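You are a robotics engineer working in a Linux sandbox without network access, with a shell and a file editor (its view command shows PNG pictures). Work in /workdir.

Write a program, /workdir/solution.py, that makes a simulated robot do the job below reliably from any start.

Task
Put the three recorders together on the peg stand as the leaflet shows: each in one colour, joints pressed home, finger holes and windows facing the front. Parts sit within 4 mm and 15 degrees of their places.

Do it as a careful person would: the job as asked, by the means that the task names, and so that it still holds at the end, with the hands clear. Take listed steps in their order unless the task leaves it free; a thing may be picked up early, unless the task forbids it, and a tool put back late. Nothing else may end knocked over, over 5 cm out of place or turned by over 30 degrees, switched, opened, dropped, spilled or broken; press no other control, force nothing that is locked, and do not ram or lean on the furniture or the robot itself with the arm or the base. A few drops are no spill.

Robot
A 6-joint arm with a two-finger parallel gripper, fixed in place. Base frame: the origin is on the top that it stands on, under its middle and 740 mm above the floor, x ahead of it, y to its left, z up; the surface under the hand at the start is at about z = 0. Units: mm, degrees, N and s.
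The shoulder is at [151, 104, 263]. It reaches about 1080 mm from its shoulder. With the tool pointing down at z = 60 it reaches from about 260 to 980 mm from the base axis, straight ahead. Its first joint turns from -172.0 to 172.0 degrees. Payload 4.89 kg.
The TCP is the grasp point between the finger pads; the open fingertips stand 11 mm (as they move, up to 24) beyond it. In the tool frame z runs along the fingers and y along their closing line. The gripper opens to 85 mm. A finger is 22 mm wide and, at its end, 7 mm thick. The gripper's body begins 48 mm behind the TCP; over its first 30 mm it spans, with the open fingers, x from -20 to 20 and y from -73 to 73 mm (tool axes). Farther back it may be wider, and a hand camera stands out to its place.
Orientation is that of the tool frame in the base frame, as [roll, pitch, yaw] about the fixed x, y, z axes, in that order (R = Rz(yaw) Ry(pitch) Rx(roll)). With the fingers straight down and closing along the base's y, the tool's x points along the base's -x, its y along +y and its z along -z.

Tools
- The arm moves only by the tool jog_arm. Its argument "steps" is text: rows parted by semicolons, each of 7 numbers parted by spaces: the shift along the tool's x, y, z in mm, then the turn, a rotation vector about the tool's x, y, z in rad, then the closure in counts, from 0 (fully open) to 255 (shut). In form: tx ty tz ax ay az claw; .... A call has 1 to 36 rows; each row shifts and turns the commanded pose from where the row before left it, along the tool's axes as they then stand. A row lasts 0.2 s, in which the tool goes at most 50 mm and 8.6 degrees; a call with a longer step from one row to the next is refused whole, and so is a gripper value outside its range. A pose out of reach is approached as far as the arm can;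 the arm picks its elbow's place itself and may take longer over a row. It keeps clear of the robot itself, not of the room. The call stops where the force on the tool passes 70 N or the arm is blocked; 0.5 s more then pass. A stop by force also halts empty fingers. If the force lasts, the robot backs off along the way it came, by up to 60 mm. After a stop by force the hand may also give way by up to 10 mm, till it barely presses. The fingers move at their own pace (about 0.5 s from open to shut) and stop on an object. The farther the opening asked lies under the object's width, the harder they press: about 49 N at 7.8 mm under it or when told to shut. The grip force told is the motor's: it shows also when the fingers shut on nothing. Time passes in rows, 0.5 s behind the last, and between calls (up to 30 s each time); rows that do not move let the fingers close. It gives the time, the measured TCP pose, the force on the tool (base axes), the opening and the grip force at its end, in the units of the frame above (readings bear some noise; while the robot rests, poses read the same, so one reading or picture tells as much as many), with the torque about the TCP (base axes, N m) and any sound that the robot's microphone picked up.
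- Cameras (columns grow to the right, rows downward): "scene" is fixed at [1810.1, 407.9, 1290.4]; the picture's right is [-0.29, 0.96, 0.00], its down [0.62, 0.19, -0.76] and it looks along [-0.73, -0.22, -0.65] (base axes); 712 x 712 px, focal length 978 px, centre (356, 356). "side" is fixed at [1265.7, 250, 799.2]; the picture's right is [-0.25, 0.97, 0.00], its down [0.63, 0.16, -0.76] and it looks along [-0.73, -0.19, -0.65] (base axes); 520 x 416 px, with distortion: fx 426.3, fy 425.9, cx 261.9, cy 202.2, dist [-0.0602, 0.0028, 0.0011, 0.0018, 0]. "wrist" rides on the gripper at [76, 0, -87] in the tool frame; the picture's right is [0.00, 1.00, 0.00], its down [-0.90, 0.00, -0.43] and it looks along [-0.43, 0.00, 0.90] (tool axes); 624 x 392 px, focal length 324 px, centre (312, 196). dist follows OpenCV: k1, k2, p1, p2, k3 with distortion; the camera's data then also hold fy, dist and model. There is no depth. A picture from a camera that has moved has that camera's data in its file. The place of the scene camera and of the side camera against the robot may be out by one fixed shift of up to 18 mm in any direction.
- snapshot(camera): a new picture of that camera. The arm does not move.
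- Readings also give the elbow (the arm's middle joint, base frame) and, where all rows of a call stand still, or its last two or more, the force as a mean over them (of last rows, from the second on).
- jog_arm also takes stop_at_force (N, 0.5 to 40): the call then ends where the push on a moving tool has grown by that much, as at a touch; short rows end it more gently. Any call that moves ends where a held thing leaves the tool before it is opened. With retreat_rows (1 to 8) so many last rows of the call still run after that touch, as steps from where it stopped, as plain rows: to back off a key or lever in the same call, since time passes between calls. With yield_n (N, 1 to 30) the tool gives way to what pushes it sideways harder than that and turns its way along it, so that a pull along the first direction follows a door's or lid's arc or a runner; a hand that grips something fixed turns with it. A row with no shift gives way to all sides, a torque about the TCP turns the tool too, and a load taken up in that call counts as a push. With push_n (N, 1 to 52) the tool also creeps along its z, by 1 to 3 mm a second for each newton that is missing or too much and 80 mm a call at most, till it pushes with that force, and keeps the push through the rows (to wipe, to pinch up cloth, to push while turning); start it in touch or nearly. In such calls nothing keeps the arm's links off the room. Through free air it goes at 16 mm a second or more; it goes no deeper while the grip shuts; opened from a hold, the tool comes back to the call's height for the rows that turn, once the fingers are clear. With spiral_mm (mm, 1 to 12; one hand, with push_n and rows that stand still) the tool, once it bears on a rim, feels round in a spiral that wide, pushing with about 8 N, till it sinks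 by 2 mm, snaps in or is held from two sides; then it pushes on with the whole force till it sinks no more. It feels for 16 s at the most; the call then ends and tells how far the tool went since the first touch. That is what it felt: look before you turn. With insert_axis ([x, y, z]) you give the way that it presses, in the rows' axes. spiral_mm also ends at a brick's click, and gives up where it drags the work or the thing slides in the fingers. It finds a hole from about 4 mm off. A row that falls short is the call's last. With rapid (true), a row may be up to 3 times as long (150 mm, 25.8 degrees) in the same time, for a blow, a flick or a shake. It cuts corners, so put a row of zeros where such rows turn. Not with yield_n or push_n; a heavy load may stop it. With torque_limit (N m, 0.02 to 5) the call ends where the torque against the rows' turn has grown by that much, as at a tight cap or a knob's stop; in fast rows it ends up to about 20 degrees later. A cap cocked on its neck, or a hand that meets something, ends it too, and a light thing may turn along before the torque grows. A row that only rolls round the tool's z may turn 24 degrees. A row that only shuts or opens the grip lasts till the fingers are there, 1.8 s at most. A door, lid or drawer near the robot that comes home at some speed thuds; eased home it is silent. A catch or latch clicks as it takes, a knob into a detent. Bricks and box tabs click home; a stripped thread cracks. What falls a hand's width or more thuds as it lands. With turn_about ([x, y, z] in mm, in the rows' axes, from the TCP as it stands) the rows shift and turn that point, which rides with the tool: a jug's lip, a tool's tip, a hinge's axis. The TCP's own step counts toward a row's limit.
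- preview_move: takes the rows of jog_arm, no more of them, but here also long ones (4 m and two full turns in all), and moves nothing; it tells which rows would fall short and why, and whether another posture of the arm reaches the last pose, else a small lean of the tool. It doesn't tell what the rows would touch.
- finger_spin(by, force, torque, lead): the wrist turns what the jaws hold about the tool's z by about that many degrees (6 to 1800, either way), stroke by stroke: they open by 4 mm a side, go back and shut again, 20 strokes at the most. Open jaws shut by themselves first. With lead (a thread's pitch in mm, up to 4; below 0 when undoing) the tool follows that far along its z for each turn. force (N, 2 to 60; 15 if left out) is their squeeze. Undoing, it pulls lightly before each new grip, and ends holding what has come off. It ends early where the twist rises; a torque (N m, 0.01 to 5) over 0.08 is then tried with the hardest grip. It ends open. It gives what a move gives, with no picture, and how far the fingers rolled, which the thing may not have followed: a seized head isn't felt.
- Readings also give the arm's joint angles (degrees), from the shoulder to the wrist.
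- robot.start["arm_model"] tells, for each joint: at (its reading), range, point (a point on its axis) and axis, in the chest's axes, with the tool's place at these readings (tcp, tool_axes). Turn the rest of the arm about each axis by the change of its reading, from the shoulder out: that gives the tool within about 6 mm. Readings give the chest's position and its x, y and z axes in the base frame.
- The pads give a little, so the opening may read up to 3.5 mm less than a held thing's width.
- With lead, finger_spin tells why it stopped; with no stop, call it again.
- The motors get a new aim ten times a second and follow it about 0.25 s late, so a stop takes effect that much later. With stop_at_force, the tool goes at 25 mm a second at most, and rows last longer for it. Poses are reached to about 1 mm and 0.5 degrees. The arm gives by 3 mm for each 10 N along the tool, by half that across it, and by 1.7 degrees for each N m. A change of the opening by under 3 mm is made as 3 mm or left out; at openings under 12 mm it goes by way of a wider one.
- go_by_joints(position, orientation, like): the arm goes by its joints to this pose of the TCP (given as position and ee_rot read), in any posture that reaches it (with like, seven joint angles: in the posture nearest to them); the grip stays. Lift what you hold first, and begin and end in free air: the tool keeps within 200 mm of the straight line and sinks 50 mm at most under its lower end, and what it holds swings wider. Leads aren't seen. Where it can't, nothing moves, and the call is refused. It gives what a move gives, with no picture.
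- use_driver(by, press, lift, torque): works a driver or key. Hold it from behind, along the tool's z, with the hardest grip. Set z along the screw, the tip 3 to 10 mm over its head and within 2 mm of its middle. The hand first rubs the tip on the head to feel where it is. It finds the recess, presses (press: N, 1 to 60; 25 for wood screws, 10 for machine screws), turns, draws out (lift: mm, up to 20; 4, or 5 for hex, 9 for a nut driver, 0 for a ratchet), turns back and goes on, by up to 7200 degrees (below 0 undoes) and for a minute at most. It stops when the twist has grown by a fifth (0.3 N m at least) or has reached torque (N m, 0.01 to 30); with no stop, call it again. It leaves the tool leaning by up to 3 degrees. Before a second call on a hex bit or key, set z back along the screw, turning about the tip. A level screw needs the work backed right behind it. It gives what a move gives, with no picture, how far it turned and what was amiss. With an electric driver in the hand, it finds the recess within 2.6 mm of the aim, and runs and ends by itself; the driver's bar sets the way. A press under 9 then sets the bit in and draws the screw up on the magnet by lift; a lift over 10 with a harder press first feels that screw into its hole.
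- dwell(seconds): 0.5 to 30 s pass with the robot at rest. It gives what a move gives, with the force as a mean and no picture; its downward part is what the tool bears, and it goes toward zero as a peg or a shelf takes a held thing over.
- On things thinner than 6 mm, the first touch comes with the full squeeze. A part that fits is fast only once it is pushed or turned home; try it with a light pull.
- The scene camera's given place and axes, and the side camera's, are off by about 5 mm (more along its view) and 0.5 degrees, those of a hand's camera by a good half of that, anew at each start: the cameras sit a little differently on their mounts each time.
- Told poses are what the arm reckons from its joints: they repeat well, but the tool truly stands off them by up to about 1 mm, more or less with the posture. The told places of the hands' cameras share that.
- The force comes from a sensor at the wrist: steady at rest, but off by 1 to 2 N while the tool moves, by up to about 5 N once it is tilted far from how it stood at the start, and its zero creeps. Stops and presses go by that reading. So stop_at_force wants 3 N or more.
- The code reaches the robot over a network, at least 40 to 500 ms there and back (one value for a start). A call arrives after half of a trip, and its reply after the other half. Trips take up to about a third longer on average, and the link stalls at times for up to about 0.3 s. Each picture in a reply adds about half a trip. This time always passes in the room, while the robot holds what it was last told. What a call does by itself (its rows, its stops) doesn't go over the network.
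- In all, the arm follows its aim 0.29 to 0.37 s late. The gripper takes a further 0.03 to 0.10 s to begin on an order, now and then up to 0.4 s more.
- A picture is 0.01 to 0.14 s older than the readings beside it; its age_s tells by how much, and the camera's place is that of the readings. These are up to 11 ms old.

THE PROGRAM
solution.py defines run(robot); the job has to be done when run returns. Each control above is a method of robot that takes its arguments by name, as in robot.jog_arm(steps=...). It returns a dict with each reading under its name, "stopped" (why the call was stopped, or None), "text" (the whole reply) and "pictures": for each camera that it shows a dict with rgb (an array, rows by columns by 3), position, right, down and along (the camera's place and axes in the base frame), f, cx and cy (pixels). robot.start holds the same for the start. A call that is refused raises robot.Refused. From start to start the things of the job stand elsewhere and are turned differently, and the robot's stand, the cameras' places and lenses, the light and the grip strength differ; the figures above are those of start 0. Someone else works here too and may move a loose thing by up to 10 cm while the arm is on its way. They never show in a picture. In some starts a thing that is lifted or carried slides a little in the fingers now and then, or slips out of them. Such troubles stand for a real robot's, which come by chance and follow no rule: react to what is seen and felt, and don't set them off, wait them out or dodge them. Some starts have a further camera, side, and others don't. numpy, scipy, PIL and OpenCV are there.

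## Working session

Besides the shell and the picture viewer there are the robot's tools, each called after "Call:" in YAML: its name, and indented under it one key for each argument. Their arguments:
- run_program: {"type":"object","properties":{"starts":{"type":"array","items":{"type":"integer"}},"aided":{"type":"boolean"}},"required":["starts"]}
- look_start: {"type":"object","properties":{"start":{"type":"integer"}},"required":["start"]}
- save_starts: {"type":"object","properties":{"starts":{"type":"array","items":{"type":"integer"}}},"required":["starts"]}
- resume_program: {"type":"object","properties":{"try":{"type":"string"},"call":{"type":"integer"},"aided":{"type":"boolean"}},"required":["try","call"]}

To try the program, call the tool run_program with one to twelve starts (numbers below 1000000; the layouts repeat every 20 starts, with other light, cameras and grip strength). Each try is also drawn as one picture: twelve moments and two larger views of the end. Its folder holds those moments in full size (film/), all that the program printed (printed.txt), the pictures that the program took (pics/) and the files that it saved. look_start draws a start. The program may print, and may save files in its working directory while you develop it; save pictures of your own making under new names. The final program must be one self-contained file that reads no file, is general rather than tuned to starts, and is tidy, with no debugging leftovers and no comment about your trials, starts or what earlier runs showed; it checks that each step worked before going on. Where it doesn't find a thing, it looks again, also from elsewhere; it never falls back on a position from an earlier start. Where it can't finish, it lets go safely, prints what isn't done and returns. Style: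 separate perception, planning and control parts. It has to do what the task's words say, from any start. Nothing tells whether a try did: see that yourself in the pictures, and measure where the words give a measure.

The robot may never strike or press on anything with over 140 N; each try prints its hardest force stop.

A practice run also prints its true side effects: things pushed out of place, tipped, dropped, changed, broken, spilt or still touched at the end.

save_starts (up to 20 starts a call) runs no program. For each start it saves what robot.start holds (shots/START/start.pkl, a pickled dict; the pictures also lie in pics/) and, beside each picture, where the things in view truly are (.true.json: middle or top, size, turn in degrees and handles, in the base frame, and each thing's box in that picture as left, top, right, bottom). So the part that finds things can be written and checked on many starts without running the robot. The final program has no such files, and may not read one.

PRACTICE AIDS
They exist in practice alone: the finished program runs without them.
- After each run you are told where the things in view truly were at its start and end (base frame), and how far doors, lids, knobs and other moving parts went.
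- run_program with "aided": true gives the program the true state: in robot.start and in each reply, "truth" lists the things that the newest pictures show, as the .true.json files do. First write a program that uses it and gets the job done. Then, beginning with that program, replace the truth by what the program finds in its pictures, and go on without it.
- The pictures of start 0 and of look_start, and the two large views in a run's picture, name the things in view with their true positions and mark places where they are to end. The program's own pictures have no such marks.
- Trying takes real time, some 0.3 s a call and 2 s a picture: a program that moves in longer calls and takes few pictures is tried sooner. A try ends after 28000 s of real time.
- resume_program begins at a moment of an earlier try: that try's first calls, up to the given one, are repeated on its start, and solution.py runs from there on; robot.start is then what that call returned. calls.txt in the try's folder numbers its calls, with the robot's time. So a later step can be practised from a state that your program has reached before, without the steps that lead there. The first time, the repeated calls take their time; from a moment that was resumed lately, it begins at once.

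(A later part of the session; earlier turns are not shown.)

View /workdir/dev/z.png

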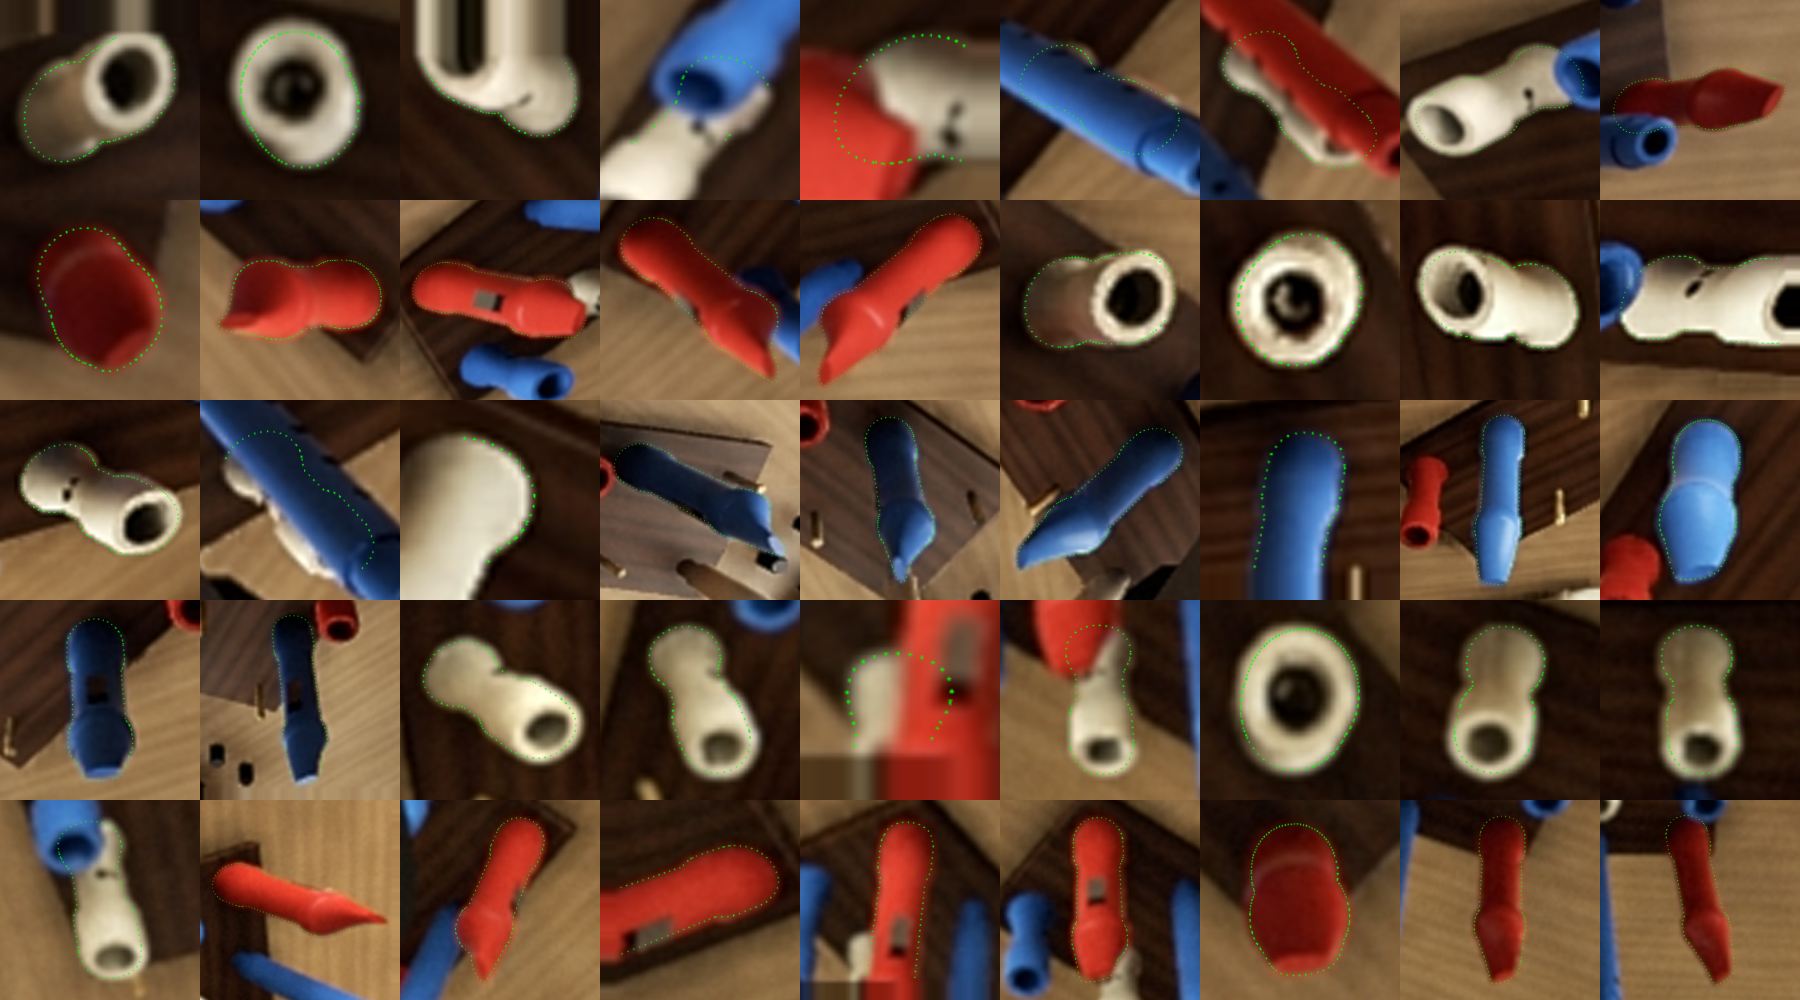

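```bash
cd /workdir && ls && ls dev dev/src && cat dev/src/10_geometry.py dev/src/20_models.py
```

```text
dev
pics
runs
shots
solution.py
start0
dev:
a.py
base.py
cal0.py
h.py
m.py
mont.py
sc0.png
sc1.png
sc2.png
sc3.png
sc4.png
src
survey_collect.py
t.py
u.py
z.png

dev/src:
10_geometry.py
20_models.py
30_view.py
32_stand.py
34_fit.py
40_kinematics.py
"""Assemble three recorders on their peg stand: feet first, then middles, then heads.

Parts of this file: geometry and models, perception, planning, control, and the job itself.
Lengths are in mm, angles in degrees, forces in N. A pose is a 4 x 4 matrix in the base frame.
"""
import itertools
import math
from dataclasses import dataclass, field

import cv2
import numpy as np
from scipy import ndimage
from scipy.optimize import least_squares
from scipy.spatial.transform import Rotation

# ======================================================================================
# Geometry
# ======================================================================================

UP = np.array([0.0, 0.0, 1.0])


def unit(v):
    v = np.asarray(v, float)
    return v / np.maximum(np.linalg.norm(v, axis=-1, keepdims=True), 1e-9)


def wrap(angle):
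    return (angle + 180.0) % 360.0 - 180.0


def heading(v):
    return math.degrees(math.atan2(v[1], v[0]))


def level(azimuth):
    """The level unit vector with this heading."""
    return np.array([math.cos(math.radians(azimuth)), math.sin(math.radians(azimuth)), 0.0])


def angle_between(a, b):
    return math.degrees(math.acos(float(np.clip(unit(a) @ unit(b), -1.0, 1.0))))


def rotation(vector):
    """Rotation matrix of a rotation vector in degrees."""
    return cv2.Rodrigues(np.radians(np.asarray(vector, float)))[0]


def turn_between(a, b):
    """Rotation vector in degrees, in the axes of pose a, that leads to pose b."""
    return Rotation.from_matrix(a[:3, :3].T @ b[:3, :3]).as_rotvec(degrees=True)


def make_pose(position=(0.0, 0.0, 0.0), axes=None):
    pose = np.eye(4)
    pose[:3, 3] = position
    if axes is not None:
        pose[:3, :3] = axes
    return pose


def axes_from(z, x_hint):
    z = unit(z)
    x = unit(x_hint - (x_hint @ z) * z)
    return np.column_stack([x, np.cross(z, x), z])


def invert(pose):
    return make_pose(-pose[:3, :3].T @ pose[:3, 3], pose[:3, :3].T)


def apply(pose, points):
    return np.asarray(points, float) @ pose[:3, :3].T + pose[:3, 3]


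def shifted(pose, offset):
    return make_pose(pose[:3, 3] + offset, pose[:3, :3])


def spun(pose, angle):
    """The pose turned about its own z."""
    return pose @ make_pose(axes=rotation(angle * UP))


def blend(a, b, share):
    return make_pose(a[:3, 3] + share * (b[:3, 3] - a[:3, 3]),
                     a[:3, :3] @ rotation(share * turn_between(a, b)))


def separation(a, b):
    """Distance and angle between two poses."""
    return np.linalg.norm(a[:3, 3] - b[:3, 3]), np.linalg.norm(turn_between(a, b))


def line(a, b, step, turn=7.5):
    """Poses from a (left out) to b, at most step and turn apart."""
    distance, angle = separation(a, b)
    count = max(1, math.ceil(distance / step), math.ceil(angle / turn))
    return [blend(a, b, (i + 1) / count) for i in range(count)]


def box_corners(low, high):
    return np.array(list(itertools.product(*zip(low, high))), float)


def hand_down(azimuth, lean=0.0):
    """Tool axes with the camera's side at this azimuth; lean tips the fingers away from it."""
    return axes_from(-UP, level(azimuth)) @ rotation([0.0, -lean, 0.0])


# ======================================================================================
# Models of the things and of the hand
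# ======================================================================================

COLOURS = ("red", "ivory", "blue")

# The stand's frame lies on the table under its middle, with x toward the front.
STAND_SIZE = np.array([110.0, 290.0, 23.0])
PEG_PITCH, PEG_X, PEG_TOP, PEG_RADIUS = 95.0, -8.0, 98.0, 3.5
DOT_X, DOT_RADIUS = 24.0, 8.4
BOARD_SIZE = np.array([190.0, 125.0, 12.0])
BOARD_PINS = [(x, y) for x in (-70.0, 0.0, 70.0) for y in (-37.5, 37.5)]
PIN_TOP, PIN_RADIUS = 42.0, 3.0
PALM = 48.0


@dataclass(eq=False)
class Shape:
    """A recorder joint: z runs up its bore from the lower end, x points to its front."""

    name: str
    sections: np.ndarray  # rows: z, half depth (x), half width (y), offset to the front
    marks: list           # dark holes and windows: z, angle, half height, half width, is round
    bore: float           # radius of the opening in the top
    home: float           # height of the lower end over the table, once pressed home
    travel: float         # how far it overlaps what it is pushed onto
    grip: float           # height of the TCP on the joint, when it is held from above

    def __post_init__(self):
        self.sections = np.array([s if len(s) == 4 else (s[0], s[1], s[1], 0.0)
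                                  for s in self.sections], float)
        self.length = self.sections[-1, 0]
        self.radius = self.sections[:, 2].max()
        around = np.linspace(0.0, 2 * np.pi, 28, endpoint=False)
        z, depth, width, offset = (column[:, None] for column in self.sections.T)
        self.rings = np.stack([offset + depth * np.cos(around), width * np.sin(around),
                               z + 0.0 * around], -1)

    def radius_at(self, z):
        return np.interp(z, self.sections[:, 0], self.sections[:, 2])

    def spine(self, spacing, inset=0.0):
        z = np.linspace(inset, self.length - inset, math.ceil(self.length / spacing) + 1)
        return np.outer(z, UP)

    def balls(self):
        """Rows of x, y, z and radius that together fill the joint."""
        spine = self.spine(7.0, inset=6.0)
        return np.column_stack([spine, self.radius_at(spine[:, 2])])


FOOT = Shape("foot",
             [(0, 15.0), (3, 15.0), (8, 13.0), (15, 10.5), (35, 11.0), (41, 13.7), (57, 13.7),
              (62, 12.3)],
             [(27.0, 13.0, 3.0, 3.0, True), (27.0, -19.0, 2.1, 2.1, True)],
             bore=8.8, home=23.0, travel=75.0, grip=54.0)
MIDDLE = Shape("middle",
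               [(0, 7.8), (14.9, 7.8), (15, 10.5), (150, 12.0), (150.1, 9.3), (168, 9.1)],
               [(z, 0.0, 3.0, 3.0, True) for z in (49.0, 68.0, 88.0, 108.0, 126.0)]
               + [(31.0, 15.0, 2.1, 2.1, True), (31.0, -15.0, 1.7, 1.7, True),
                  (139.0, 180.0, 2.7, 2.7, True)],
               bore=5.8, home=70.0, travel=28.0, grip=122.0)
HEAD = Shape("head",
             [(0, 14.0), (4, 15.3), (19, 15.3), (27, 12.7), (84, 12.7), (90, 15.0), (96, 15.0),
              (99, 13.6, 13.8, 0.2), (110, 8.0, 12.0, 4.5), (120, 5.0, 10.3, 6.0),
              (128, 3.0, 8.5, 6.5)],
             [(78.0, 0.0, 3.7, 5.0, False)],
             bore=0.0, home=220.0, travel=18.0, grip=82.0)
SHAPES = (FOOT, MIDDLE, HEAD)


@dataclass(eq=False)
class Part:
    shape: Shape
    colour: str
    pose: np.ndarray = None
    front_known: bool = False
    mounted: bool = False
    views: list = field(default_factory=list)  # pictures that show it where it now is

    def __str__(self):
        return f"{self.colour} {self.shape.name} joint"

    @property
    def middle(self):
        return apply(self.pose, 0.5 * self.shape.length * UP)

    @property
    def upright(self):
        return self.pose[2, 2] > 0.9


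def finger_tip(gap):
    """How far the fingertips stand beyond the TCP at this opening."""
    return math.sqrt(57.15 ** 2 - (gap / 2 - 5.4) ** 2) - 32.7


def hand_boxes(gap):
    """Boxes (low and high corner, tool axes) round the hand; the first four are the fingers."""
    g, tip = gap / 2, finger_tip(gap)
    paired = [(11.0, g, g + 7.5, tip - 6, tip),
              (12.5, g, g + 12.5, tip - 42, tip - 6),
              (15.0, g - 2, g + 24, tip - 50, tip - 37),
              (15.0, g - 2, min(g + 37, 74), tip - 62, tip - 42),
              (20.0, 0.0, min(g + 48, 74), -66.0, -PALM),
              (20.0, 0.0, 72.0, -108.0, -62.0)]
    boxes = []
    for half, inner, outer, back, front in paired:
        boxes.append([(-half, inner, back), (half, outer, front)])
        boxes.append([(-half, -outer, back), (half, -inner, front)])
    boxes += [[(-38, -16, -215), (38, 16, -95)], [(-16, -38, -215), (16, 38, -95)],
              [(-29, -29, -215), (29, 29, -95)], [(-50, -19, -124), (-25, 19, -82)],
              [(30, -12, -132), (75, 12, -102)], [(66, -22, -118), (99, 22, -85)]]
    return np.array(boxes, float)
```

```bash
cd /workdir && cat dev/src/30_view.py dev/src/32_stand.py
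```

```text
# ======================================================================================
# Perception
# ======================================================================================


def ramp(value, zero, one):
    return np.clip((value - zero) / (one - zero), 0.0, 1.0)


def sample(image, pixels, outside=0.0):
    """Bilinear samples of an image at an array of (column, row) places."""
    flat = np.asarray(pixels, np.float32).reshape(-1, 2)
    padded = np.zeros((-(-max(len(flat), 1) // 256) * 256, 2), np.float32)
    padded[:len(flat)] = flat
    values = cv2.remap(image, padded.reshape(-1, 256, 2), None, cv2.INTER_LINEAR,
                       borderMode=cv2.BORDER_CONSTANT, borderValue=(outside,) * 4)
    values = values.reshape((-1,) + image.shape[2:])[:len(flat)]
    return values.reshape(np.shape(pixels)[:-1] + image.shape[2:])


def fill_hull(mask, pixels, value=1):
    hull = cv2.convexHull(np.round(np.clip(pixels, -4000, 4000) * 8).astype(np.int32))
    cv2.fillConvexPoly(mask, hull, value, shift=3)


def chroma(rgb):
    """Log ratios red to green and green to blue, and the brightness."""
    logs = np.log(np.asarray(rgb, np.float32) + 4.0)
    return logs[..., 0] - logs[..., 1], logs[..., 1] - logs[..., 2], np.max(rgb, -1)


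def colour_maps(rgb):
    """For each colour, how well each pixel suits it (0 to 1). Ivory also lets pale wood pass."""
    a, b, light = chroma(cv2.GaussianBlur(rgb.astype(np.float32), (0, 0), 0.7))
    return {
        "red": ramp(a - 0.6 * np.abs(b), 0.33, 0.52) * ramp(light, 15, 35),
        "blue": ramp(-a - b, 0.38, 0.65) * ramp(-a, 0.1, 0.25) * ramp(-b, -0.05, 0.08)
        * ramp(light, 15, 35),
        "ivory": ramp(np.abs(a - 0.5 * b), 0.17, 0.1) * ramp(b, -0.12, -0.04) * ramp(b, 0.7, 0.55)
        * ramp(light, 40, 65),
        "brown": ramp(a - 0.6 * b, 0.02, 0.08) * ramp(a - 0.6 * b, 0.45, 0.33) * ramp(b, 0.0, 0.08)
        * ramp(light, 160, 125),
    }


class Mount:
    """How the wrist camera sits off its told place: a shift and a turn, in its own axes."""

    def __init__(self):
        self.error = np.zeros(6)
        self.correction = np.eye(4)

    def set_error(self, error):
        self.error = np.array(error)
        self.correction = make_pose(error[:3], rotation(error[3:]))


class View:
    """One picture of the wrist camera, with the pose and opening of the hand that took it."""

    def __init__(self, picture, mount, tool, gap):
        self.rgb = picture["rgb"]
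        self.mount, self.tool, self.gap = mount, tool, gap
        self.told = make_pose(picture["position"], np.column_stack(
            [picture["right"], picture["down"], picture["along"]]))
        self.focal = float(picture["f"])
        self.centre = np.array([picture["cx"], picture["cy"]]) - 0.5
        self.open = np.zeros(self.rgb.shape[:2], np.uint8)
        self.open[2:-2, 2:-2] = 1
        for low, high in hand_boxes(gap)[:8]:
            grow = np.array([3.0, 2.5, 3.0])
            fill_hull(self.open, self.project(apply(tool, box_corners(low - grow, high + grow))), 0)
        self.tint = colour_maps(self.rgb)

    @property
    def pose(self):
        return self.told @ self.mount.correction

    @property
    def position(self):
        return self.pose[:3, 3]

    def project(self, points):
        pose = self.pose
        local = (np.asarray(points) - pose[:3, 3]) @ pose[:3, :3]
        return self.centre + self.focal * local[..., :2] / np.maximum(local[..., 2:], 5.0)

    def on_level(self, pixels, height):
        """Where the rays through these pixels meet a level plane."""
        pose = self.pose
        rays = ((np.asarray(pixels) - self.centre) / self.focal) @ pose[:3, :2].T + pose[:3, 2]
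        return pose[:3, 3] + rays * (height - pose[2, 3]) / np.minimum(rays[..., 2:], -0.05)

    def shows(self, points):
        """Which of the points are in the picture and not behind the fingers."""
        return sample(self.open, self.project(points)) > 0


# ---- The stand, by its three coloured dots ----


def dot_place(colour):
    return np.array([DOT_X, PEG_PITCH * (COLOURS.index(colour) - 1), STAND_SIZE[2]])


def stand_pose(values):
    return make_pose([values[0], values[1], 0.0], rotation(values[2] * UP))


def measure_dot(view, guess):
    """Colour and centre (pixels) of a round dot on a dark ground near this point, or None."""
    x, y = np.meshgrid(*[np.arange(-13.0, 13.1, 0.5)] * 2)
    offsets, radius = np.stack([x, y, 0.0 * x], -1), np.hypot(x, y)
    core, ring = radius < DOT_RADIUS - 2.5, (radius > DOT_RADIUS + 2.5) & (radius < 13.0)
    centre = guess
    for _ in range(3):
        if not view.shows(centre + offsets[ring]).all():
            return None
        patch = sample(view.rgb, view.project(centre + offsets)).astype(float)
        paint, ground = np.median(patch[core], 0), np.median(patch[ring], 0)
        if paint.max() < ground.max() + 30.0:
            return None
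        share = ramp((patch - ground) @ (paint - ground) / np.sum((paint - ground) ** 2), 0.3, 0.7)
        share *= radius < 13.0
        centre = centre + np.tensordot(share, offsets, 2) / share.sum()
    size = math.sqrt(share.sum() * 0.25 / math.pi)
    if abs(size - DOT_RADIUS) > 1.0 or np.abs(share - (radius < size)).sum() > 0.14 * share.sum():
        return None
    a, b, _ = chroma(paint)
    if chroma(ground)[0] > 0.2:
        return None
    return "red" if a > 0.35 else "blue" if a + b < -0.3 else "ivory", view.project(centre)


def find_dots(view):
    """All dots of the stand's kind that the picture shows: (colour, pixel) pairs."""
    light, dots = view.rgb.max(2), []
    for threshold in (70, 100, 135, 175):
        _, _, stats, centres = cv2.connectedComponentsWithStats((light > threshold) * view.open)
        places = view.on_level(centres[1:], STAND_SIZE[2])
        rays = places - view.position
        expected = (math.pi * (DOT_RADIUS * view.focal) ** 2 * np.abs(rays[:, 2])
                    / np.abs(rays @ view.pose[:3, 2]) ** 3)
        for i in np.flatnonzero(np.abs(np.log(stats[1:, cv2.CC_STAT_AREA] / expected)) < 0.45):
            if expected[i] > 20 and all(np.hypot(*(centres[i + 1] - p)) > 4 for _, p in dots):
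                dot = measure_dot(view, places[i])
                if dot:
                    dots.append(dot)
    return dots


def dots_of(stand, view, dots, tolerance):
    """Those of the dots that lie where a stand with this pose has them."""
    return [(colour, pixel) for colour, pixel in dots if np.linalg.norm(
        view.on_level(pixel, STAND_SIZE[2]) - apply(stand, dot_place(colour))) < tolerance]


def stand_from_dots(view, dots):
    """The stand's pose if at least two of its dots are rightly spaced, else None."""
    best, most = None, 0
    for (first, p), (second, q) in itertools.permutations(dots, 2):
        span = dot_place(second)[1] - dot_place(first)[1]
        a, b = view.on_level(np.array([p, q]), STAND_SIZE[2])
        if span > 0 and abs(np.linalg.norm(b - a) / span - 1.0) < 0.04:
            axes = rotation((heading(b - a) - 90.0) * UP)
            stand = make_pose((a + b - axes @ (dot_place(first) + dot_place(second))) / 2, axes)
            count = len(dots_of(stand, view, dots, 6.0))
            if count > most:
                best, most = stand, count
    return best


class StandTracker:
    """Follows the stand, and calibrates the wrist camera from all the sightings of its dots."""

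    def __init__(self, mount):
        self.mount = mount
        self.stays = []  # for each place where the stand has stood: its values and sightings
        self.pose = None

    def update(self, view):
        """Take in a picture; tells how many of the stand's dots it shows."""
        dots = find_dots(view)
        seen = stand_from_dots(view, dots)
        settled = sum(len(sightings) for _, sightings in self.stays) >= 5
        tolerance = 2.5 if settled else 16.0
        if seen is not None:
            dots = dots_of(seen, view, dots, 6.0)
            if self.pose is None or len(dots_of(self.pose, view, dots, tolerance)) < len(dots):
                self.stays.append((np.array([*seen[:2, 3], heading(seen[:3, 0])]), []))
        else:
            dots = [] if self.pose is None else dots_of(self.pose, view, dots, tolerance)
        if dots:
            self.stays[-1][1].append((view.told, np.array([dot_place(c) for c, _ in dots]),
                                      np.array([(p - view.centre) / view.focal for _, p in dots])))
            self._adjust()
        return len(dots)

    def _adjust(self):
        def misfit(values):
            correction = make_pose(values[:3], rotation(values[3:6]))
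            errors = [values[:7] / [3.0, 3.0, 3.0, 0.4, 0.4, 0.4, 0.6]]
            for (_, sightings), place in zip(self.stays, values[7:].reshape(-1, 3)):
                stand = shifted(stand_pose(place), values[6] * UP)
                for told, points, rays in sightings:
                    local = apply(invert(told @ correction) @ stand, points)
                    errors.append((local[:, :2] - rays * local[:, 2:]).ravel() / 0.35)
            return np.concatenate(errors)

        first = np.concatenate([self.mount.error, [0.0]] + [values for values, _ in self.stays])
        best = least_squares(misfit, first, loss="soft_l1", f_scale=2.0, max_nfev=12).x
        self.mount.set_error(best[:6])
        for (values, _), place in zip(self.stays, best[7:].reshape(-1, 3)):
            values[:] = place
        self.pose = stand_pose(self.stays[-1][0])
```

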